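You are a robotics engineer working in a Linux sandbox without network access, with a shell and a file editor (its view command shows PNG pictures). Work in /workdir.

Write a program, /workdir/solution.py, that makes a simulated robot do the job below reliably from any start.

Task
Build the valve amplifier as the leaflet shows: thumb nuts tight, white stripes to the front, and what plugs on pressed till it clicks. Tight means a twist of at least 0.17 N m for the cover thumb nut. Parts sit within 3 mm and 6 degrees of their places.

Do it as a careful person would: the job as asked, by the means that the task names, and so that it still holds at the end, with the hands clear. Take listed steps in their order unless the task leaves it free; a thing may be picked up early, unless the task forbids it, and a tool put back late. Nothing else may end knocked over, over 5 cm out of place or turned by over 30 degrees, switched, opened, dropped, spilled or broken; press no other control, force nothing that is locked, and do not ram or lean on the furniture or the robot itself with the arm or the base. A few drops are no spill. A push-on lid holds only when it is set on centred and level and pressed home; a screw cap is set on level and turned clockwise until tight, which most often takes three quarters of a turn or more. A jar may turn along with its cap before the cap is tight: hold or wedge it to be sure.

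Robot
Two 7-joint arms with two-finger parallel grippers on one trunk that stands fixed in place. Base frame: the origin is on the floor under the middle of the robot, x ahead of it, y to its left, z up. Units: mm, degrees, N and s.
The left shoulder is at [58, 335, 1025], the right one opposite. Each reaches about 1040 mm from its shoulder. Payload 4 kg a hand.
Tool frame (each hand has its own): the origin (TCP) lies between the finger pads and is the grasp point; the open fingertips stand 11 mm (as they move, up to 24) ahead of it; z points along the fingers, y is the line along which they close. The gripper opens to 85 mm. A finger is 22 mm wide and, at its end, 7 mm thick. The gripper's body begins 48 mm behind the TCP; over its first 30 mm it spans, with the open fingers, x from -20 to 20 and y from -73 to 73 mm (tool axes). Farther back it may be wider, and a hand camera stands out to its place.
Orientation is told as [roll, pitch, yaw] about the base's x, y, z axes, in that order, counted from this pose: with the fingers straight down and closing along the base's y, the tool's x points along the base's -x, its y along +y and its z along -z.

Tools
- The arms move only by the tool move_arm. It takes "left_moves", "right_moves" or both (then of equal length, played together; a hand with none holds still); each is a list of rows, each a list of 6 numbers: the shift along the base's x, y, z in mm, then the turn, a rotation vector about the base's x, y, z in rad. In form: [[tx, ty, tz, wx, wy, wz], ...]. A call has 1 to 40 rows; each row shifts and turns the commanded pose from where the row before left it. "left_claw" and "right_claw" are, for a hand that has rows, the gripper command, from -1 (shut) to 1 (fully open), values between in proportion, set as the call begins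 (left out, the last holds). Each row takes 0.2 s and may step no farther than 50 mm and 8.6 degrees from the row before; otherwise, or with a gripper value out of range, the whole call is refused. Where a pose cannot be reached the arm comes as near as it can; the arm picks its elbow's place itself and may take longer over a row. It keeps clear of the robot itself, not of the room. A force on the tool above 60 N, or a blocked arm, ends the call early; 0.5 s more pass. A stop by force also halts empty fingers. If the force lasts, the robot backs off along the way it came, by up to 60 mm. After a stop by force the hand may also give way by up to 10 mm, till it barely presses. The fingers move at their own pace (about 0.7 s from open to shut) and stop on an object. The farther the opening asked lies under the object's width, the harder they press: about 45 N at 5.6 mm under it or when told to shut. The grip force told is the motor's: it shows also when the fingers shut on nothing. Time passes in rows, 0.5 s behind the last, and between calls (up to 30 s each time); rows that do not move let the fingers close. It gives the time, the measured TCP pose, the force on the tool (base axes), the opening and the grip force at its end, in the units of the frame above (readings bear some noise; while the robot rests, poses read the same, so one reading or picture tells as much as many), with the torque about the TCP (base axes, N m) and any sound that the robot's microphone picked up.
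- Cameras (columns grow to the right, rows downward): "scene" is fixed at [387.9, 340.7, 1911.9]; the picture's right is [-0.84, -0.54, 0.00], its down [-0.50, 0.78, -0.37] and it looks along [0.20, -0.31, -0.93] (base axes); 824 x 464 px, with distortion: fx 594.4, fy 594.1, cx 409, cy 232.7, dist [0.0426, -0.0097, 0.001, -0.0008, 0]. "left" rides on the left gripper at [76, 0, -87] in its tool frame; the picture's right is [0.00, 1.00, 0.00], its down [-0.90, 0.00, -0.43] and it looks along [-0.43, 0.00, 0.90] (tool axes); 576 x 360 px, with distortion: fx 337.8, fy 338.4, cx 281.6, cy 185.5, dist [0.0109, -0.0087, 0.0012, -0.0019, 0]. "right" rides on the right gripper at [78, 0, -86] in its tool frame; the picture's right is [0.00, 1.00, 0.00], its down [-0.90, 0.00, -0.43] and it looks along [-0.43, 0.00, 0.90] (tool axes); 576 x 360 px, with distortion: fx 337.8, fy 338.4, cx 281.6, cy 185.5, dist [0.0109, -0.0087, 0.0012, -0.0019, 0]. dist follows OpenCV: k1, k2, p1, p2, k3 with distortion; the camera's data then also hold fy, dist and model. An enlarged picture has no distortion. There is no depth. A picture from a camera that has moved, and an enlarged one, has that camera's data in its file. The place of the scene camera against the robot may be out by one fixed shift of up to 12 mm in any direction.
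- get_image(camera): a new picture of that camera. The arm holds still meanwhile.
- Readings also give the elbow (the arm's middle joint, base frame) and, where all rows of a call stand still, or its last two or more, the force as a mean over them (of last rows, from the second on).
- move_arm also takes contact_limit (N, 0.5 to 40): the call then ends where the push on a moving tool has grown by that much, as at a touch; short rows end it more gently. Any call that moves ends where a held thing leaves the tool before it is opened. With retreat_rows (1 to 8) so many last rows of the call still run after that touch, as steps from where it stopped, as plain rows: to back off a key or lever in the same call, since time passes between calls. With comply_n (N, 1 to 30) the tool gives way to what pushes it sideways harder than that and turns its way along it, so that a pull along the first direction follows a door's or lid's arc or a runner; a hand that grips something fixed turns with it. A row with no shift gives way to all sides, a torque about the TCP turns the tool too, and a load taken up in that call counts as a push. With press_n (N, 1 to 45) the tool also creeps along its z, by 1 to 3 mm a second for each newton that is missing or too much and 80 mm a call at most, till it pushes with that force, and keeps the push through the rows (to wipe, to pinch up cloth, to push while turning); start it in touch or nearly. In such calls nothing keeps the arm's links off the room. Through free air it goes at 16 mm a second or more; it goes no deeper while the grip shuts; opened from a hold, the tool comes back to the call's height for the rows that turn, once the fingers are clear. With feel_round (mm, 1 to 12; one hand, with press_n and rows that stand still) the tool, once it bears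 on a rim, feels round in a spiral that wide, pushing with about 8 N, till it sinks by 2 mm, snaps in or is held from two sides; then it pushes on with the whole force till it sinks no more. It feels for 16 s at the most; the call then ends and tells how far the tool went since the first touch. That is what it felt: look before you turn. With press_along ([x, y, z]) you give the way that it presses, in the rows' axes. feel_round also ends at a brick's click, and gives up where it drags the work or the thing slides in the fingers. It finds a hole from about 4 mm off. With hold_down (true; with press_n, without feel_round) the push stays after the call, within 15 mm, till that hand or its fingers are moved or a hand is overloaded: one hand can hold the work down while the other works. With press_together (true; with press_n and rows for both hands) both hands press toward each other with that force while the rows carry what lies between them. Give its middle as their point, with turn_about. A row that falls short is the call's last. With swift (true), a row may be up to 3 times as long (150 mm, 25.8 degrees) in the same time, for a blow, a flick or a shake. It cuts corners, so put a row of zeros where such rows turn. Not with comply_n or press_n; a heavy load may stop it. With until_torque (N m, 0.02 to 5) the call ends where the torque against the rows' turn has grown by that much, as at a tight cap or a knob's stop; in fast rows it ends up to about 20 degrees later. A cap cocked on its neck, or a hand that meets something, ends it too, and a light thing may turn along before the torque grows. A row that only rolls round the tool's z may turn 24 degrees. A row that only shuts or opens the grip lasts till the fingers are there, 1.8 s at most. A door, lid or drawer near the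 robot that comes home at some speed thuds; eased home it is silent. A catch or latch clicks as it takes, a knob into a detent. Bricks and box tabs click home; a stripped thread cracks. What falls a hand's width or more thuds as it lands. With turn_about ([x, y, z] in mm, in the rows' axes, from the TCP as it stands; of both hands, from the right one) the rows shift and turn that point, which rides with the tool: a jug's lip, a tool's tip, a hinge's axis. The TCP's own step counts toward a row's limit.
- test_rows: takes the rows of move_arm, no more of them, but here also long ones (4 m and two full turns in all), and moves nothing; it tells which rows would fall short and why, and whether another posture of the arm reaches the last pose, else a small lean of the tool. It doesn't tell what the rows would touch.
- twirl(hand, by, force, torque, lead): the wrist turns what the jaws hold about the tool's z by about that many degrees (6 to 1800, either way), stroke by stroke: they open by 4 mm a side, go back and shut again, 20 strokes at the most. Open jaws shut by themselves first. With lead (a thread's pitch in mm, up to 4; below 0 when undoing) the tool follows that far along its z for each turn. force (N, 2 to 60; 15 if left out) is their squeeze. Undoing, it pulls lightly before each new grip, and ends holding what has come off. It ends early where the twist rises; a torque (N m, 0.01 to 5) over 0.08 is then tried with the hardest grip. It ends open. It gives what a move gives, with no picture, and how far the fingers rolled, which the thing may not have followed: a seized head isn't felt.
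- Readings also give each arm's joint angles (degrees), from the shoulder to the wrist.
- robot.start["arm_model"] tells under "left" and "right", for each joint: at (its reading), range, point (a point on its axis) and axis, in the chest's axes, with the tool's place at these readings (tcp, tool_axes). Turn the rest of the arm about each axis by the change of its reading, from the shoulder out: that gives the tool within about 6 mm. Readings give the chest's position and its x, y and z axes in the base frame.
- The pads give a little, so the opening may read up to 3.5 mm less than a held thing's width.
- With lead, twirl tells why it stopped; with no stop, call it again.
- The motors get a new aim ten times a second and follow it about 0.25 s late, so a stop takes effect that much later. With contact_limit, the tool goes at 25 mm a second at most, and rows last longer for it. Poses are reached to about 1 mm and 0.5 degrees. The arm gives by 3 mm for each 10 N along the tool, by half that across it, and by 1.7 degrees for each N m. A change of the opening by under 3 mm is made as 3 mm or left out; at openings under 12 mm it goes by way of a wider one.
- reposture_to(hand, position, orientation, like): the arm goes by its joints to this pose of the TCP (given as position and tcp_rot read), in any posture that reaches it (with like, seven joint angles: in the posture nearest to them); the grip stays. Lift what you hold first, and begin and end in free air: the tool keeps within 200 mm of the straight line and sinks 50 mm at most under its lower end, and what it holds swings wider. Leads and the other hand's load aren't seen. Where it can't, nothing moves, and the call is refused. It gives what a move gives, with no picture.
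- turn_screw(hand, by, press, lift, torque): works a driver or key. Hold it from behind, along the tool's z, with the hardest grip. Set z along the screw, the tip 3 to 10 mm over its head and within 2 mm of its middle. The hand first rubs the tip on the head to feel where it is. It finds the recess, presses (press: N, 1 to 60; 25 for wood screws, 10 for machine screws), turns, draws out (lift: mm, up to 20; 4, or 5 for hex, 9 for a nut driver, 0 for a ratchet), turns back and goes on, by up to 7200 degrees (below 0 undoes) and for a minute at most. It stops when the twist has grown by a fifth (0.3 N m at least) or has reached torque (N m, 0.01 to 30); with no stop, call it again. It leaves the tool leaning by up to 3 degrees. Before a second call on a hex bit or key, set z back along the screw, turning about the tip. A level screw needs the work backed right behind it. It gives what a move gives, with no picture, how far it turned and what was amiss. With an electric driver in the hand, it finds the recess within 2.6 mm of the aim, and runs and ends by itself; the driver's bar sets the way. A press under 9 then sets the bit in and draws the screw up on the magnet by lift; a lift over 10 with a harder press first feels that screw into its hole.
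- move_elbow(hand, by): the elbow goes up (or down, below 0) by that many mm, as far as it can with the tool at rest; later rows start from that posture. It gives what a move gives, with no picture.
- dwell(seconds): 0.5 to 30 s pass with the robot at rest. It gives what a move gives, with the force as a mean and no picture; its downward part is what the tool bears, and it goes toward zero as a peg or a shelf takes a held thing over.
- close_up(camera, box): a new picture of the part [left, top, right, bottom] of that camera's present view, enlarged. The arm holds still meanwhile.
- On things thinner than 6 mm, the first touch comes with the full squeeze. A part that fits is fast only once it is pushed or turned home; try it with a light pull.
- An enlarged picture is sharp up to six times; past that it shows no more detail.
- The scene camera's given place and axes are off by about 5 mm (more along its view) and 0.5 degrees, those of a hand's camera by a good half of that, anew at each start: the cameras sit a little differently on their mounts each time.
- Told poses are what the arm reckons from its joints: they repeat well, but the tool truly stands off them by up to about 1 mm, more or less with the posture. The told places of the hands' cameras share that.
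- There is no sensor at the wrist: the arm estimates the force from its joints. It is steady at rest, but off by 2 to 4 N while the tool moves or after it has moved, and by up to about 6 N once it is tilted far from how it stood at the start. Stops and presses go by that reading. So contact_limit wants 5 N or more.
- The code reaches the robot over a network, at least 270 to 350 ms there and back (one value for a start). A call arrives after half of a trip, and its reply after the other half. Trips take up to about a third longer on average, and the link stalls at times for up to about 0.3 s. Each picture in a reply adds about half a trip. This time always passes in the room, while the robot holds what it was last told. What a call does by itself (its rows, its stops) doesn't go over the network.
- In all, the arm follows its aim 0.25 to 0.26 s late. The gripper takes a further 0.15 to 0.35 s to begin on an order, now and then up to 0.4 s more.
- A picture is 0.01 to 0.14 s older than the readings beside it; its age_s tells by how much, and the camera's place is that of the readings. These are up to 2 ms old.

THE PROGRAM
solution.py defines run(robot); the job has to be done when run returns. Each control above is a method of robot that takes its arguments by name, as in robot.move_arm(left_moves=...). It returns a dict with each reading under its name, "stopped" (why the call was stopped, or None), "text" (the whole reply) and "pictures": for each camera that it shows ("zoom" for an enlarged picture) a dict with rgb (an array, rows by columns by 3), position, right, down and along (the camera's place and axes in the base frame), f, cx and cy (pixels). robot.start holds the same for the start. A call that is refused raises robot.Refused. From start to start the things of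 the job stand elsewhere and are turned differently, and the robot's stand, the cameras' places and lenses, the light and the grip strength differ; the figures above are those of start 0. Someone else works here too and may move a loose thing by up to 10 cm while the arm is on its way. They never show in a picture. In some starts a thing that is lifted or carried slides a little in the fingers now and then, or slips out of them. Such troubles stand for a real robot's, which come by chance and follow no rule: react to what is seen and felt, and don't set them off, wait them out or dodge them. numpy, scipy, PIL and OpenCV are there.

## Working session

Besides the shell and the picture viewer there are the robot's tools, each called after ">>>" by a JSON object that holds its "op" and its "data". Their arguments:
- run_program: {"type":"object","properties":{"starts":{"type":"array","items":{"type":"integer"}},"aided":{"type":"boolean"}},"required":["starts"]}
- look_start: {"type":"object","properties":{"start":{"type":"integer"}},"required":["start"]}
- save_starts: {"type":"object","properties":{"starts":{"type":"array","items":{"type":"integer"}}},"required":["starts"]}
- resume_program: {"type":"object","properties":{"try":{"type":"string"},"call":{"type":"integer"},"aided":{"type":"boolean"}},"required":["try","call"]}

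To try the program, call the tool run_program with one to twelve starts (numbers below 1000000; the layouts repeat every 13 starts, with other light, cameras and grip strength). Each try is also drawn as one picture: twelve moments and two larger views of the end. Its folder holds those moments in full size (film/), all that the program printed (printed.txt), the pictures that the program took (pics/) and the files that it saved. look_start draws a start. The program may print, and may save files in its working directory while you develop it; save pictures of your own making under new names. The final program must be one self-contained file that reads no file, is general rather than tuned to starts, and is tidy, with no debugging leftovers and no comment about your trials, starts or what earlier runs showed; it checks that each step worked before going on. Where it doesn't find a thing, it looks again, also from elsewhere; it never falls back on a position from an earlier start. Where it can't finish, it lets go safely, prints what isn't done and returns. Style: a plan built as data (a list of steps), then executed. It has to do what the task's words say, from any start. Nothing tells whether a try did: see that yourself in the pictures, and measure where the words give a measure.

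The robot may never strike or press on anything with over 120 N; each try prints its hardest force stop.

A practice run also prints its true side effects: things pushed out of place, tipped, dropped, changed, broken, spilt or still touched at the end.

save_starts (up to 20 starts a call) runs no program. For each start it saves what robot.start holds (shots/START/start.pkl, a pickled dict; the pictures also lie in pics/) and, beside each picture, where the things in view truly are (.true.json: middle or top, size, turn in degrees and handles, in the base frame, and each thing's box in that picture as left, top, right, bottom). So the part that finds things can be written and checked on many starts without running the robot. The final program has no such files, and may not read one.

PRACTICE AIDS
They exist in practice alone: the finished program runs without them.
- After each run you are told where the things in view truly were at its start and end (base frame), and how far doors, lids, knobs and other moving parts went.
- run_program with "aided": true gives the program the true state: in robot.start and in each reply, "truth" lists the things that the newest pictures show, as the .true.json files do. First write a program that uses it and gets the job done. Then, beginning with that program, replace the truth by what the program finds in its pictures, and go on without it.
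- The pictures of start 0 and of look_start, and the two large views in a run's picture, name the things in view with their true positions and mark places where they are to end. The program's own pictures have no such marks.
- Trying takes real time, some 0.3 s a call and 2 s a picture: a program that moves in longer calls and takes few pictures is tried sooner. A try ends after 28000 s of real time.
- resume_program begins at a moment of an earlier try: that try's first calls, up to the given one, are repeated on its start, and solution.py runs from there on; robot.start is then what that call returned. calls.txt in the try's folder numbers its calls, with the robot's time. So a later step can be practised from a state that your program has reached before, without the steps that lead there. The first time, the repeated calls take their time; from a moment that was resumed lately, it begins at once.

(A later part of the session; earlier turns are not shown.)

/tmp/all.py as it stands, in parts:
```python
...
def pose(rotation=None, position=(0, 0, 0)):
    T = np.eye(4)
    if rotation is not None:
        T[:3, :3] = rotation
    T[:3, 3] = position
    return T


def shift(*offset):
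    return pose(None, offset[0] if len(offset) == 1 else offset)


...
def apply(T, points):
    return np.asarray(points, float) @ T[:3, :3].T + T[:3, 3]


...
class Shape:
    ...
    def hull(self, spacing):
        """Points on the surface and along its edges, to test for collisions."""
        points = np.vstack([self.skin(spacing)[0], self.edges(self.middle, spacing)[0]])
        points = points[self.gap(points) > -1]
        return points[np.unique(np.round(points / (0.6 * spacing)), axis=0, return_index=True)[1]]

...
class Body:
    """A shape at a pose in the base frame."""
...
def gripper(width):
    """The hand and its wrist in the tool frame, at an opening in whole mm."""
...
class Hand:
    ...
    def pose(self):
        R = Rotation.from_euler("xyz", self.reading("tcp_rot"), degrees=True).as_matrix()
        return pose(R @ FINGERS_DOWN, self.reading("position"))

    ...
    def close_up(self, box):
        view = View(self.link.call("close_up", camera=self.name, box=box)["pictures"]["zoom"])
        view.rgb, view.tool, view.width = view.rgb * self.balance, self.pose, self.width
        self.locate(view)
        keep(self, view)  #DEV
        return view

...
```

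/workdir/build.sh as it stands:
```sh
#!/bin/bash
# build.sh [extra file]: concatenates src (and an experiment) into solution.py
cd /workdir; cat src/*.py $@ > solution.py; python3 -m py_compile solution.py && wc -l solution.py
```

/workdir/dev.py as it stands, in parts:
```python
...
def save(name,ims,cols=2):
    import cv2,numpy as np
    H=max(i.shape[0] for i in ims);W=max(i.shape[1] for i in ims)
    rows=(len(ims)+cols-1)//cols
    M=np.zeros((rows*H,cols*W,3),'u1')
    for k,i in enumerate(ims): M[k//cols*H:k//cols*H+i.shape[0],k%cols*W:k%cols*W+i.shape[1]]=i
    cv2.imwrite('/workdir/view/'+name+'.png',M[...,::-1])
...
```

```bash
cd /workdir; awk -F'[][ ]' '$2>=318 && $2<=347' runs/027_start168/log.txt | grep -vE "review False|chassis 0|witness" | cut -c1-200 | head -50; awk -F'[][ ]' '$2>=421 && $2<=470' runs/027_start168/log.txt | grep -vE "review False|chassis 0|witness|  mv " | cut -c1-150 | head -40; OMP_NUM_THREADS=1 python3 vv.py runs/027_start168 63 69 70 76
```

```text
[318 v59 735s]     mv l 1 {} at [758.1  87.4 920.4] err [ 0.   0.1 -0.8] 0.0 F [ 1.  -0.6 -0.5] Mz 0.05 w 46.1 q [   0   62  -47   42 -150  -69   33] 
[319 v60 735s] stripe 50 0.26 -0.51 0.0
[319 v60 735s] check capacitor False 0.82 184 [-0.7 -0.3  2. ] 0.6 -0.0
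[320 v60 738s]     mv l 5 {'_claw': 0.41} at [699.1  38.1 992.4] err [-0.4  0.4  0.4] 0.4 F [ 0.6 -0.1  0.3] Mz 0.11 w 60.1 q [  25   51  -29   47 -131  -79    7] 
[321 v61 738s] stripe 143 0.46 -0.0 -0.0
[321 v61 738s] check capacitor True 0.93 183 [-0.  -0.3  2. ] 0.7 -0.0
[321 v61 738s] PRINT done: put on capacitor 1
[321 v61 738s] == done; next: put on capacitor 2 cpu 100 real 1907
[321 v61 738s] plan capacitor [521.3 505.9 765.6] 90 right 40.3 margin 9.0 w 29 tilts 53 38 to [734.3 245.8 776.2] 0 False
[322 v61 747s]     mv l 12 {} at [ 472.   430.2 1094.7] err [-0.4  0.1 -0.7] 0.3 F [-0.6 -0.9  0. ] Mz 0.25 w 60.1 q [ -34   -2  -26  105 -169  -51   59] 
[323 v61 758s]   call reposture_to {'hand': 'left'} None [] [1.9, -0.1, -0.5] 60.1 []
[324 v61 760s]     mv l 5 {} at [ 389.1  419.9 1170. ] err [-0.9 -0.1  0. ] 0.2 F [ 1.3  0.1 -0.7] Mz 0.06 w 60.1 q [-116   37 -107   98   -4   71 -116] 
[325 v61 767s]     mv r 26 {'_claw': 0.06} at [492.5 489.1 820.2] err [ 0.7 -0.   0.4] 0.2 F [ 0.2  0.3 -1.2] Mz 0.12 w 44.6 q [ 64  84 -42  26 -86 -48  88] 
[326 v62 767s] review True capacitor 91 [521.3 505.9 765.6] [ 1.6 -1.7 -0.1] 0.72 143 4.6 3.8
[326 v62 767s] plan capacitor [522.9 504.2 765.4] 91 left 40.4 margin 9.0 w 31 tilts 39 52 to [574.1 385.  776.1] 0 False
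[327 v62 779s]     mv r 25 {} at [ 389.  -418.1 1169.3] err [-1.   1.9 -0.7] 0.5 F [ 1.7 -0.4 -3.7] Mz 0.17 w 44.6 q [ -92   66 -135   98 -143  -83   17] 
[328 v62 792s]   call reposture_to {'hand': 'left'} None [] [-1.5, -1.3, 1.1] 60.1 []
[329 v62 795s]     mv l 8 {'_claw': 0.11} at [518.4 501.2 814.1] err [ 0.8 -0.7  0.5] 0.4 F [-0.7 -1.   0.7] Mz 0.35 w 46.8 q [  30   66   79  137 -124   65   98] 
[330 v63 795s] review True capacitor 90 [522.9 504.2 765.4] [-0.6  1.4 -0.1] 0.9 138 4.9 4.7
[331 v63 797s]     mv l 1 {} at [516.9 503.4 814.1] err [-0.3 -0.  -0.3] 0.4 F [-0.7 -1.1  0.9] Mz 0.14 w 46.8 q [  30   66   80  136 -122   64   97] 
[332 v63 799s]     mv l 4 {'limit': 9} at [516.8 503.1 776.9] err [-0.4 -0.3 -0.5] 0.4 F [-0.7 -0.6  1. ] Mz 0.19 w 46.8 q [  28   72   75  137 -129   67   99] 
[333 v64 799s] at grasp 0.87 159 4.6 [ 0.7 -0.1 -0.1  0.4 -0.9  0.1] hand off [-0.3 -0.6 -0.3]
[334 v64 801s]     mv l 1 {'_claw': -1.0} at [516.6 503.6 777. ] err [-0.4 -0.  -0.3] 0.4 F [-0.4 -1.   1.1] Mz 0.3 w 30.2 q [  28   72   75  136 -129   67   99] 
[335 v64 803s]     mv l 2 {} at [516.2 503.1 799.4] err [-0.8 -0.5  0.1] 0.4 F [0.7 0.5 0.1] Mz 0.07 w 30.2 q [  29   68   78  136 -124   65   98] 
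[336 v64 808s]     mv l 20 {} at [565.5 392.4 859.6] err [ 0.4 -0.7  0.2] 0.2 F [ 2.1  0.1 -1.4] Mz -0.12 w 30.2 q [ -5  50  46 118 -96  83 -28] 
[337 v65 808s] holder 0.64 78 [-0.6  1.3 -0.2]
[338 v66 808s] held 2 0.46 172 4.57 [[-0.8 -0.   0.1] [-0.2 -1.6 -0. ]] 0.56 214 4.44 [[-3.4  0.3  0.3] [-0.4  1.6  0. ]]
[338 v66 808s] line up [ 1.8 -0.7 54. ] 0.5 1.98
[339 v66 812s]     mv l 5 {'limit': 9} at [564.  393.1 821.4] err [-0.4 -1.3 -0.4] 0.2 F [ 1.7 -1.2 -0.4] Mz 0.15 w 30.2 q [ -6  55  44 118 -99  84 -23] 
[340 v67 812s] holder 0.73 80 [-0.   0.4  0. ]
[341 v68 812s] held 2 0.53 169 4.44 [[-0.2  0.   0.4] [-0.7 -1.4 -0. ]] 0.52 165 4.45 [[ 0.1  0.   0.4] [-0.7 -2.  -0.1]]
[341 v68 812s] line up [-0.  -1.5 15.6] 0.3 1.52
[342 v68 816s]     mv l 2 {'limit': 9} at [564.2 394.4 822.4] err [-0.2 -0.7  0.5] 0.4 F [ 1.7 -1.5 -0.6] Mz 0.12 w 30.2 q [ -6  55  44 118 -99  84 -23] 
[343 v69 816s] holder 0.67 86 [0.1 0.2 0. ]
[344 v70 816s] held 2 0.52 166 4.3 [[-0.4  0.2  0.4] [-0.4 -1.5 -0. ]] 0.56 183 4.09 [[-2.8  0.6  0.5] [-0.2  1.2 -0. ]]
[344 v70 816s] line up [ 0.4 -0.6 16.7] 0.5 0.83
[345 v70 819s]     mv l 2 {'limit': 9} at [563.1 395.5 821.1] err [-1.2  0.2 -0.8] 0.5 F [ 1.9 -0.8 -0.4] Mz -0.02 w 30.2 q [ -6  55  44 118 -99  84 -22] 
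[346 v70 822s]   call move_arm {'contact_limit': 7} stopped in row 7 (left hand): the force on the tool changed by as much as was asked; the commanded pose now li [] [2.4, -0.3, 1.2] 30.2 []
[346 v70 822s]     mv l 10 {'limit': 7} at [563.3 395.6 813.7] err [-1.   0.3 11.8] 0.4 F [ 2.4 -0.3  1.2] Mz 0.02 w 30.2 q [  -6   56   43  118 -100   84  -21] 
[346 v70 822s] lowered 7.8
[347 v70 823s]   call move_arm {'contact_limit': 7} stopped in row 3 (left hand): the force on the tool changed by as much as was asked; the commanded pose now li [] [2.4, -0.3, 1.5] 30.2 []
[347 v70 823s]     mv l 6 {'limit': 7} at [563.3 395.7 813.7] err [-1.   0.4 11.8] 0.2 F [ 2.4 -0.3  1.5] Mz 0.04 w 30.2 q [  -6   56   43  118 -100   84  -21] 
[347 v70 823s] lowered 7.8
[421 v104 924s]   call move_arm {'contact_limit': 7} stopped in row 5 (left hand): the force on the tool changed by as much as was asked; the commande
[421 v104 924s] lowered 12.3
[422 v104 926s]   call move_arm {'contact_limit': 7} stopped in row 4 (left hand): the force on the tool changed by as much as was asked; the commande
[422 v104 926s] lowered 12.3
[423 v104 934s]   call move_arm {'press_n': 9, 'press_along': [0, 0, -1], 'feel_round': 4} stopped in row 3 (left hand): it sank and bears again, or i
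[423 v104 934s] felt 4.2 [-2.2 -5.1]
[424 v104 935s]   call move_arm {'contact_limit': 7} stopped in row 4 (left hand): the force on the tool changed by as much as was asked; the commande
[424 v104 935s] lowered 4.2
[426 v104 938s] plan capacitor [573.3 385.2 799.7] 0 left 3.7 margin 9.0 w 30 tilts 20 20 to [761.5 -21.9 823.1] 0 True
[428 v105 944s] review True capacitor 0 [573.3 385.2 799.7] [0.3 1.2 0.4] 0.72 168 4.7 4.3
[428 v105 944s] stripe 1 0.47 -0.22 -0.0
[430 v106 948s] review True capacitor 0 [573.6 386.4 800.2] [ 0.8 -0.3 -0.2] 0.72 173 4.6 4.5
[430 v106 948s] stripe 0 0.07 -0.54 -0.0
[432 v107 951s] review True capacitor 0 [574.5 386.2 800. ] [-0.9 -0.5  0.3] 0.78 173 4.7 4.7
[432 v107 951s] stripe 0 -0.11 0.55 0.0
[434 v108 956s] review True capacitor 0 [573.5 385.6 800.3] [0.5 0.8 0. ] 0.68 129 4.5 4.3
[434 v108 956s] stripe 133 0.38 -0.01 0.0
[435 v109 956s] other power valve [575.4 315.1 808.8] [-0.  -0.1 -0.1] 0.74 110
[435 v109 956s] stripe 0 -0.27 0.41 0.0
[436 v110 956s] other driver valve [574.4 245.  799. ] [ 1.3 -0.  -0.2] 0.66 110
[436 v110 956s] stripe 0 0.5 0.25 0.0
[436 v110 956s] plan capacitor [574.1 386.5 800.5] 1 left 6.3 margin 9.0 w 30 tilts 20 20 to [761.5 -21.9 823.1] 0 True
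[438 v111 961s] review True capacitor 0 [574.1 386.5 800.5] [ 0.1 -0.1 -0.6] 0.69 158 4.3 4.4
[441 v112 965s] at grasp 0.66 216 4.1 [ 0.6 -0.4  0.8 -0.1 -0.2  0. ] hand off [-0.8 -0.4  0.9]
[446 v114 975s] held 2 0.79 322 6.08 [[ 0.4 -0.1 -4.8] [-0.2 -0.9 -0. ]] 0.79 325 6.07 [[ 0.4 -0.1 -4.8] [-0.2 -1.  -0. ]]
[446 v114 975s] line up [ 0.4 -1.6 48.5] 0.6 1.77
[449 v116 980s] held 2 0.72 253 6.09 [[ 0.2 -0.1 -0.4] [ 0.3 -0.3  0. ]] 0.74 259 6.09 [[ 0.2 -0.1 -0.3] [ 0.2 -0.3  0. ]]
[449 v116 980s] line up [-0.1  0.3 16. ] 0.3 0.38
[451 v116 986s] lowered 3.0
[452 v116 987s]   call move_arm {'press_n': 28, 'press_along': [0, 0, -1]} None [] [-2.5, 1.5, 19.6] 29.2 []
[453 v116 989s]   call move_arm {'press_n': 37, 'press_along': [0, 0, -1]} None ['heard: snap'] [-11.3, 5.3, 32.0] 29.2 []
[454 v116 990s]   call move_arm {'press_n': 6, 'press_along': [0, 0, -1]} None [] [-2.9, 1.0, 10.8] 29.2 []
[458 v117 995s] stripe 137 0.42 -0.34 1.0
[458 v117 995s] check capacitor True 0.87 196 [-0.3 -0.6  2.4] 0.6 2.5
[458 v117 995s] PRINT done: put on capacitor 2
[458 v117 995s] == done; next: put on rectifier 1 cpu 140 real 2403
[458 v117 995s] plan rectifier [733.7 385.3 815.9] 0 left 0.4 margin 9.0 w 36 tilts 10 10 to [686.9  29.8 823.5] 0 True
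[460 v118 1003s] review True rectifier 0 [733.7 385.3 815.9] [ 0.8 -0.2  0.1] 0.69 97 2.9 2.8
[460 v118 1003s] stripe 141 0.44 -0.23 0.0
[461 v119 1003s] other driver valve [654.3 315.2 798.7] [ 0.5 -0.3  0. ] 0.69 97
```

View /workdir/view/vv.png

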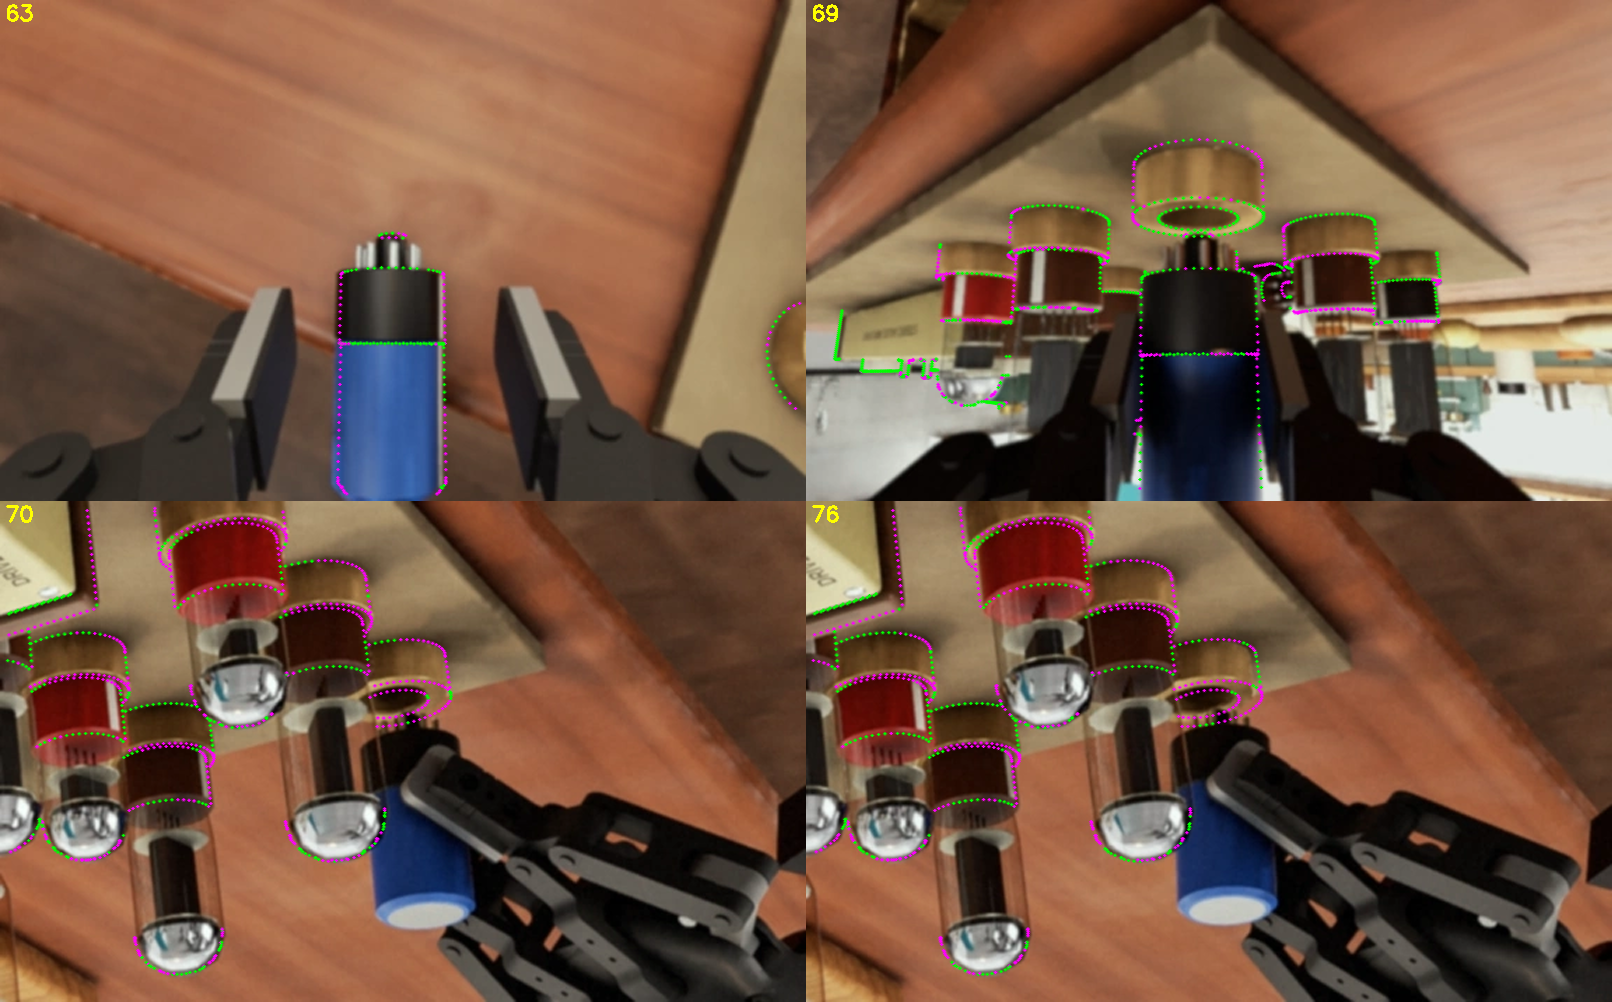

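```bash
cd /workdir; cat > solution.py <<'E'
import numpy as np
from PIL import Image
def run(robot):
    def mv(rows,**k):
        r=robot.move_arm(right_moves=rows,**k)
        print({a:b for a,b in k.items() if a!='press_along'},np.round(rows[0],2),r['time'],r['right_position'],r['right_tcp_rot'],r['right_force'],r['right_wrist_torque'],r['right_width'],str(r['stopped'])[:60],[l for l in r['text'].splitlines() if l.startswith('heard')])
        return r
    def pic(n): Image.fromarray(robot.close_up(camera='right',box=[188,150,388,275])['pictures']['zoom']['rgb']).save(f'k{n}.png')
    z=[[0.]*6]*3
    pic(0)
    for f in (28,37,45):
        r=mv(z,press_n=f,press_along=[0,0,-1],comply_n=2)
        if 'snap' in r['text']: break
    else: mv(z,press_n=45,press_along=[0,0,-1],comply_n=2)
    mv(z,press_n=6,press_along=[0,0,-1])
    pic(1)
    for i in range(3): mv([[0,0,0,0,0,0.035]]*2,turn_about=[3,0,-18])
    pic(2)
    mv(z[:1],right_claw=-0.2)
    pic(3)
    mv(z[:1],right_claw=-1.0)
    for f in (10,18,26,34):
        r=mv(z,press_n=f,press_along=[0,0,1],comply_n=2)
        if 'pop' in r['text']: break
    pic(4)
E
```

```text
(no output)
```

>>> {"op": "resume_program", "data": {"try": "027_start164", "call": 908, "aided": true}}

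```text
start 164: the program ran to its end; ended at 2643 s after 19 calls; force stops 0; side effects: va fuse on the floor; va volume is still touched; picture: runs/029_start164/film.png
truly, at the start (base frame, mm): amplifier chassis middle [629.0, 27.0, 816.0], turned 84.0 degrees; transformer cover middle [738.0, -207.0, 785.0], turned -129.0 degrees; transformer cover middle [825.0, -306.0, 785.0], turned 146.0 degrees; rectifier valve middle [735.0, 385.0, 815.0], turned -65.0 degrees; power valve middle [575.0, 315.0, 808.0], turned -120.0 degrees; power valve middle [655.0, 385.0, 808.0], turned -80.0 degrees; power valve middle [655.0, 245.0, 808.0], turned -50.0 degrees; power valve middle [735.0, 315.0, 808.0], turned -105.0 degrees; driver valve middle [575.0, 245.0, 798.0], turned -125.0 degrees; driver valve middle [655.0, 315.0, 798.0], turned -70.0 degrees; filter capacitor middle [735.0, 245.0, 799.0], turned -60.0 degrees; filter capacitor middle [545.0, 411.0, 776.0], turned 109.0 degrees; cover thumb nut middle [690.0, -185.0, 768.0], turned -90.0 degrees; cover thumb nut middle [690.0, -253.0, 768.0], turned -90.0 degrees; fuse carrier middle [626.0, -258.0, 770.0], turned 137.0 degrees; pointer knob middle [545.0, -226.0, 770.0], turned 73.0 degrees
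truly, at the end (base frame, mm): amplifier chassis middle [629.0, 26.0, 816.0], turned 84.0 degrees; transformer cover middle [555.0, -85.0, 835.0], turned -97.0 degrees; transformer cover middle [580.0, 150.0, 835.0], turned 174.0 degrees; rectifier valve middle [641.0, 25.0, 863.0], turned 84.0 degrees; power valve middle [654.0, 147.0, 856.0], turned 84.0 degrees; power valve middle [648.0, 86.0, 856.0], turned 84.0 degrees; power valve middle [628.0, -96.0, 856.0], turned 84.0 degrees; power valve middle [635.0, -35.0, 856.0], turned 83.0 degrees; driver valve middle [690.0, -103.0, 846.0], turned 84.0 degrees; driver valve middle [716.0, 140.0, 846.0], turned 84.0 degrees; filter capacitor middle [562.0, -19.0, 847.0], turned 85.0 degrees; filter capacitor middle [573.0, 85.0, 847.0], turned 84.0 degrees; cover thumb nut middle [555.0, -84.0, 867.0], turned -157.0 degrees; cover thumb nut middle [580.0, 150.0, 867.0], turned -127.0 degrees; fuse carrier middle [264.0, -25.0, 9.0], turned -86.0 degrees; pointer knob middle [695.0, -39.0, 824.0], turned 87.0 degrees
{'press_n': 28, 'comply_n': 2} [0. 0. 0. 0. 0. 0.] 2620.8 [696.4, 19.0, 842.7] [-0.1, 10.6, -171.6] [-7.1, -2.1, 23.3] [-0.4, -0.03, -0.03] 25.5 None []
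{'press_n': 37, 'comply_n': 2} [0. 0. 0. 0. 0. 0.] 2622.3 [696.2, 19.0, 842.4] [-0.4, 11.5, -171.7] [-6.4, -1.1, 32.8] [-0.39, -0.13, -0.04] 25.5 None []
{'press_n': 45, 'comply_n': 2} [0. 0. 0. 0. 0. 0.] 2623.8 [696.4, 18.9, 841.4] [-0.6, 11.8, -171.9] [-3.3, 0.6, 41.6] [-0.51, 0.09, -0.09] 25.5 None []
{'press_n': 45, 'comply_n': 2} [0. 0. 0. 0. 0. 0.] 2625.8 [696.5, 18.5, 841.7] [-0.6, 11.7, -171.9] [-2.6, -0.2, 4.1] [-0.43, -0.03, -0.14] 25.5 stopped in row 3 (right hand): the arm was blocked (hand on  []
{'press_n': 6} [0. 0. 0. 0. 0. 0.] 2627.2 [696.5, 18.9, 841.6] [-0.6, 11.8, -172.0] [-3.6, -1.0, 5.9] [-0.43, -0.02, -0.14] 25.5 None []
{'turn_about': [3, 0, -18]} [0.   0.   0.   0.   0.   0.04] 2629.3 [696.6, 18.6, 841.7] [-0.5, 11.7, -168.0] [-3.7, -0.1, 6.4] [-0.53, 0.02, -0.18] 25.5 None []
{'turn_about': [3, 0, -18]} [0.   0.   0.   0.   0.   0.04] 2630.7 [696.7, 18.1, 841.5] [-0.5, 11.8, -164.0] [-2.9, -0.1, 5.4] [-0.53, 0.13, -0.24] 25.5 None []
{'turn_about': [3, 0, -18]} [0.   0.   0.   0.   0.   0.04] 2632.0 [696.9, 17.7, 841.5] [-0.5, 11.9, -160.0] [-2.2, 2.3, 5.3] [-0.66, 0.1, -0.2] 25.5 None []
{'right_claw': -0.2} [0. 0. 0. 0. 0. 0.] 2634.2 [696.8, 17.7, 839.5] [-0.5, 11.9, -160.0] [0.5, 1.1, 2.0] [-0.45, 0.35, -0.18] 34.5 None []
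{'right_claw': -1.0} [0. 0. 0. 0. 0. 0.] 2636.6 [696.8, 17.7, 839.7] [-0.5, 11.9, -160.0] [0.4, 1.0, 2.1] [-0.43, 0.34, -0.18] 25.5 None []
{'press_n': 10, 'comply_n': 2} [0. 0. 0. 0. 0. 0.] 2638.1 [696.9, 18.0, 853.4] [-0.5, 11.9, -160.0] [0.3, 2.8, -0.6] [-0.57, 0.16, -0.11] 25.5 None []
{'press_n': 18, 'comply_n': 2} [0. 0. 0. 0. 0. 0.] 2639.6 [696.9, 18.4, 871.7] [-0.5, 11.9, -159.9] [-1.3, 2.7, 1.5] [-0.65, -0.14, -0.09] 25.5 None []
{'press_n': 26, 'comply_n': 2} [0. 0. 0. 0. 0. 0.] 2641.1 [697.6, 18.5, 890.2] [-0.6, 11.9, -160.0] [-1.2, 3.1, 0.7] [-0.56, -0.13, -0.22] 25.5 None []
{'press_n': 34, 'comply_n': 2} [0. 0. 0. 0. 0. 0.] 2642.6 [697.2, 18.1, 906.8] [-0.6, 11.9, -160.0] [-0.6, 2.7, 0.8] [-0.52, 0.06, -0.06] 25.5 None []
```

```bash
cd /workdir; d=$(ls -d runs/*_start164 | tail -1); cut -c1-260 $d/printed.txt; python3 -c "
from PIL import Image
ims=[Image.open('$d/k%d.png'%i) for i in range(5)]
w,h=ims[0].size; M=Image.new('RGB',(3*w,2*h))
for i,im in enumerate(ims): M.paste(im,(i%3*w,i//3*h))
M.save('view/k.png')"
```

```text
{'press_n': 28, 'comply_n': 2} [0. 0. 0. 0. 0. 0.] 2620.8 [696.4, 19.0, 842.7] [-0.1, 10.6, -171.6] [-7.1, -2.1, 23.3] [-0.4, -0.03, -0.03] 25.5 None []
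{'press_n': 37, 'comply_n': 2} [0. 0. 0. 0. 0. 0.] 2622.3 [696.2, 19.0, 842.4] [-0.4, 11.5, -171.7] [-6.4, -1.1, 32.8] [-0.39, -0.13, -0.04] 25.5 None []
{'press_n': 45, 'comply_n': 2} [0. 0. 0. 0. 0. 0.] 2623.8 [696.4, 18.9, 841.4] [-0.6, 11.8, -171.9] [-3.3, 0.6, 41.6] [-0.51, 0.09, -0.09] 25.5 None []
{'press_n': 45, 'comply_n': 2} [0. 0. 0. 0. 0. 0.] 2625.8 [696.5, 18.5, 841.7] [-0.6, 11.7, -171.9] [-2.6, -0.2, 4.1] [-0.43, -0.03, -0.14] 25.5 stopped in row 3 (right hand): the arm was blocked (hand on  []
{'press_n': 6} [0. 0. 0. 0. 0. 0.] 2627.2 [696.5, 18.9, 841.6] [-0.6, 11.8, -172.0] [-3.6, -1.0, 5.9] [-0.43, -0.02, -0.14] 25.5 None []
{'turn_about': [3, 0, -18]} [0.   0.   0.   0.   0.   0.04] 2629.3 [696.6, 18.6, 841.7] [-0.5, 11.7, -168.0] [-3.7, -0.1, 6.4] [-0.53, 0.02, -0.18] 25.5 None []
{'turn_about': [3, 0, -18]} [0.   0.   0.   0.   0.   0.04] 2630.7 [696.7, 18.1, 841.5] [-0.5, 11.8, -164.0] [-2.9, -0.1, 5.4] [-0.53, 0.13, -0.24] 25.5 None []
{'turn_about': [3, 0, -18]} [0.   0.   0.   0.   0.   0.04] 2632.0 [696.9, 17.7, 841.5] [-0.5, 11.9, -160.0] [-2.2, 2.3, 5.3] [-0.66, 0.1, -0.2] 25.5 None []
{'right_claw': -0.2} [0. 0. 0. 0. 0. 0.] 2634.2 [696.8, 17.7, 839.5] [-0.5, 11.9, -160.0] [0.5, 1.1, 2.0] [-0.45, 0.35, -0.18] 34.5 None []
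{'right_claw': -1.0} [0. 0. 0. 0. 0. 0.] 2636.6 [696.8, 17.7, 839.7] [-0.5, 11.9, -160.0] [0.4, 1.0, 2.1] [-0.43, 0.34, -0.18] 25.5 None []
{'press_n': 10, 'comply_n': 2} [0. 0. 0. 0. 0. 0.] 2638.1 [696.9, 18.0, 853.4] [-0.5, 11.9, -160.0] [0.3, 2.8, -0.6] [-0.57, 0.16, -0.11] 25.5 None []
{'press_n': 18, 'comply_n': 2} [0. 0. 0. 0. 0. 0.] 2639.6 [696.9, 18.4, 871.7] [-0.5, 11.9, -159.9] [-1.3, 2.7, 1.5] [-0.65, -0.14, -0.09] 25.5 None []
{'press_n': 26, 'comply_n': 2} [0. 0. 0. 0. 0. 0.] 2641.1 [697.6, 18.5, 890.2] [-0.6, 11.9, -160.0] [-1.2, 3.1, 0.7] [-0.56, -0.13, -0.22] 25.5 None []
{'press_n': 34, 'comply_n': 2} [0. 0. 0. 0. 0. 0.] 2642.6 [697.2, 18.1, 906.8] [-0.6, 11.9, -160.0] [-0.6, 2.7, 0.8] [-0.52, 0.06, -0.06] 25.5 None []
```

View /workdir/view/k.png

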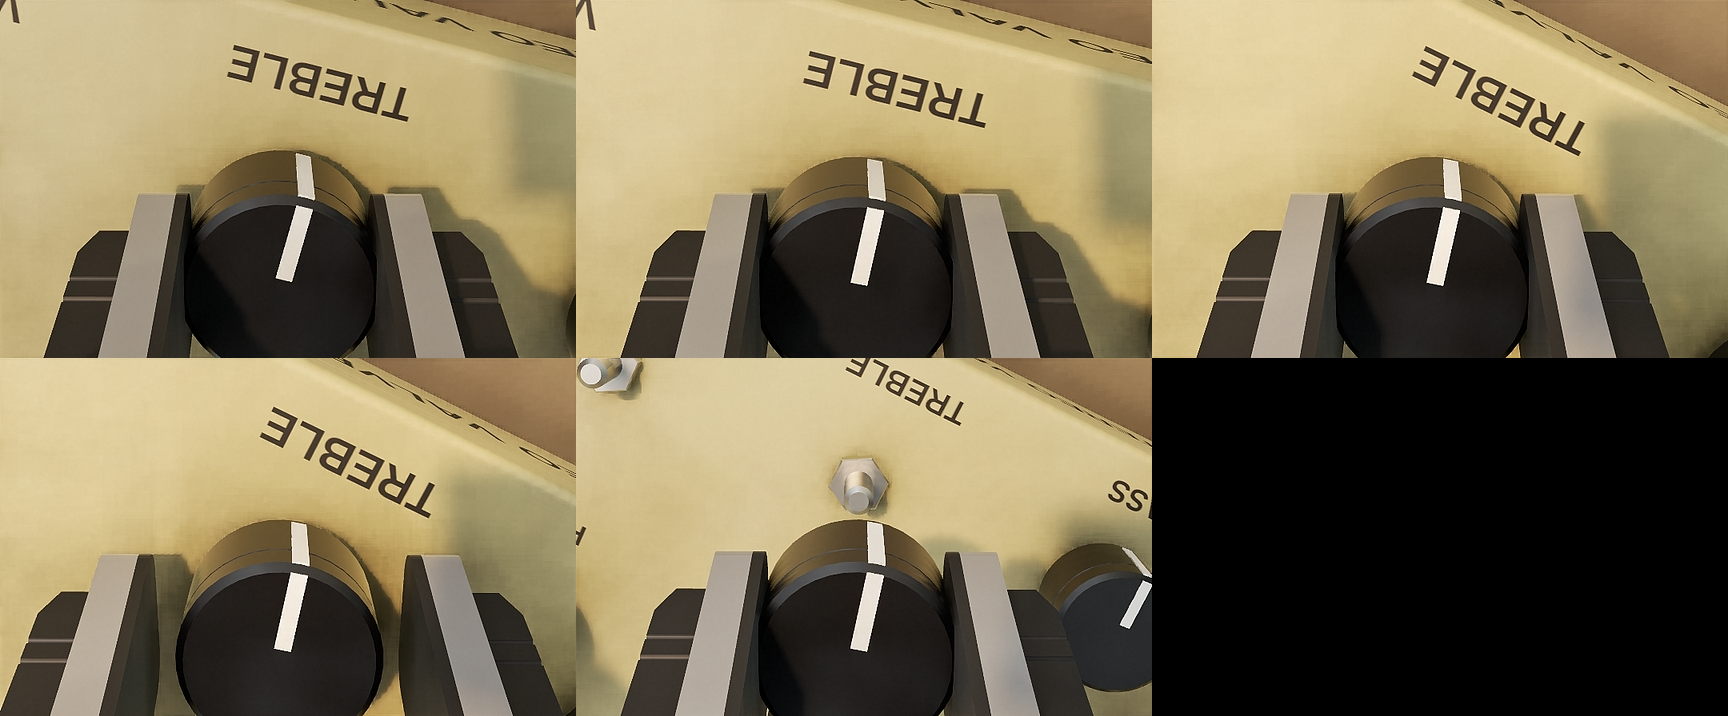

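```bash
cd /workdir; ./build.sh >/dev/null; cat > t82.py <<'E'
from solution import *
R=Rotation.from_euler('xyz',[0,10.3,-171.5],degrees=True).as_matrix()@FINGERS_DOWN
rect=Body(RECTIFIER,shift(641,25,823))
for z in (845,843,841,840): print(z, rect.gap(apply(pose(R,(697.4,19,z)),gripper(26).hull(2))).min().round(1))
E
python3 t82.py; for d in runs/027_start*; do grep -E "\] plan .*True$|press_n': 28" $d/log.txt | grep -B1 "press_n': 28" | grep -A1 -E "tilts [0-9]+ (3[0-9]|4[0-9]|5[0-9])" | cut -c1-130 | sed "s|^|${d:9} |"; done | grep -v "\-\-$" | head -30
```

```text
845 3.7
843 1.7
841 -0.0
840 -0.6
start149 [267 v45 615s] plan fuse carrier [ 575.1 -301.7  769.3] 89 right 17.3 margin 9.0 w 18 tilts 59 30 to [761.4 -20.2 833.7] 0 True
start149 [286 v53 647s]   call move_arm {'press_n': 28, 'press_along': [0, 0, -1]} None [] [-3.0, 0.5, 10.5] 17.3 []
start149 [428 v109 920s] plan capacitor [735.5 265.9 798.9] 0 left 7.0 margin 5.0 w 29 tilts 30 30 to [761.2 -71.7 822.8] 0 True
start149 [445 v115 947s]   call move_arm {'press_n': 28, 'press_along': [0, 0, -1]} None ['heard: snap'] [-8.9, 5.7, 17.8] 29.5 []
start149 [586 v169 1202s] plan power valve [734.4 334.9 807.9] 0 left 4.1 margin 9.0 w 29 tilts 30 30 to [ 687.6 -141.6  822.8] 0 True
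start149 [603 v175 1236s]   call move_arm {'press_n': 28, 'press_along': [0, 0, -1]} None [] [-8.0, 4.9, 20.5] 28.8 []
start149 [660 v193 1339s] plan driver valve [654.  265.5 797.9] 0 right 6.1 margin 9.0 w 27 tilts 30 30 to [ 625.7 -143.   823.2] 0 True
start149 [679 v201 1376s]   call move_arm {'press_n': 28, 'press_along': [0, 0, -1]} None ['heard: snap'] [-10.3, -2.9, 25.1] 26.6 []
start150 [365 v82 786s] plan capacitor [573.8 336.  800.3] 1 left 9.7 margin 9.0 w 30 tilts 29 30 to [761.2 -71.9 823.4] 0 True
start150 [381 v88 821s]   call move_arm {'press_n': 28, 'press_along': [0, 0, -1]} None [] [-7.0, 2.2, 20.5] 30.0 []
start164 [196 v43 519s] plan fuse carrier [ 594.  -300.   770.5] 90 left 20.6 margin 9.0 w 18 tilts 60 30 to [566.8  33.2 834.5] 0 True
start164 [214 v49 560s]   call move_arm {'press_n': 28, 'press_along': [0, 0, -1]} None ['heard: thud'] [-2.1, 1.4, 11.8] 0.0 []
start165 [285 v45 661s] plan fuse carrier [ 612.  -500.   759.7] 90 right 15.1 margin 9.0 w 18 tilts 60 30 to [761.6 -19.2 833.9] 0 True
start165 [304 v51 697s]   call move_arm {'press_n': 28, 'press_along': [0, 0, -1]} None [] [-8.3, -2.3, 17.3] 17.7 []
start165 [420 v96 905s] plan capacitor [655.3 196.3 800.6] 1 left 3.8 margin 9.0 w 31 tilts 30 30 to [761.1 -71.5 823.2] 0 True
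start165 [436 v102 936s]   call move_arm {'press_n': 28, 'press_along': [0, 0, -1]} None [] [-7.0, 3.8, 21.6] 30.9 []
start165 [545 v140 1122s] plan power valve [574.6 265.9 809.1] 0 left 3.5 margin 9.0 w 28 tilts 30 30 to [ 687.4 -141.4  823.1] 0 True
start165 [561 v146 1154s]   call move_arm {'press_n': 28, 'press_along': [0, 0, -1]} None [] [-3.2, 3.9, 18.4] 27.9 []
start166 [289 v62 637s] plan capacitor [574.4 334.8 800.7] 0 left 10.7 margin 9.0 w 30 tilts 30 30 to [ 728.7 -108.5  823.6] 0 True
start166 [307 v68 680s]   call move_arm {'press_n': 28, 'press_along': [0, 0, -1]} None [] [-6.1, 3.7, 20.0] 29.5 []
start166 [410 v104 870s] plan power valve [735.6 264.7 809.3] 0 left 4.2 margin 9.0 w 29 tilts 30 30 to [796.5 -33.4 823.4] 0 True
start166 [426 v110 899s]   call move_arm {'press_n': 28, 'press_along': [0, 0, -1]} None [] [-6.1, 5.1, 20.1] 28.1 []
start166 [509 v139 1036s] plan driver valve [576.  193.1 799.2] 0 left 6.3 margin 9.0 w 27 tilts 30 30 to [794.3  28.8 823.6] 0 True
start166 [525 v145 1067s]   call move_arm {'press_n': 28, 'press_along': [0, 0, -1]} None [] [-7.8, 6.1, 21.6] 25.9 []
start167 [344 v78 767s] plan capacitor [574.4 333.6 800. ] 0 left 5.0 margin 9.0 w 30 tilts 30 30 to [761.  -72.2 822.8] 0 True
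start167 [360 v84 799s]   call move_arm {'press_n': 28, 'press_along': [0, 0, -1]} None [] [-10.1, 6.7, 21.1] 29.6 []
start167 [444 v114 942s] plan power valve [654.4 334.1 808.7] 0 left 4.2 margin 9.0 w 29 tilts 30 30 to [686.9 -81.8 822.2] 0 True
start167 [460 v120 971s]   call move_arm {'press_n': 28, 'press_along': [0, 0, -1]} None [] [-3.9, 5.8, 19.0] 28.9 []
start168 [270 v45 631s] plan fuse carrier [ 568.  -186.   770.2] 90 left 18.8 margin 9.0 w 18 tilts 60 30 to [761.9  30.  833.8] 0 True
start168 [289 v51 684s]   call move_arm {'press_n': 28, 'press_along': [0, 0, -1]} None [] [-2.1, 0.8, 12.8] 17.6 []grep: warning: stray \ before -
```

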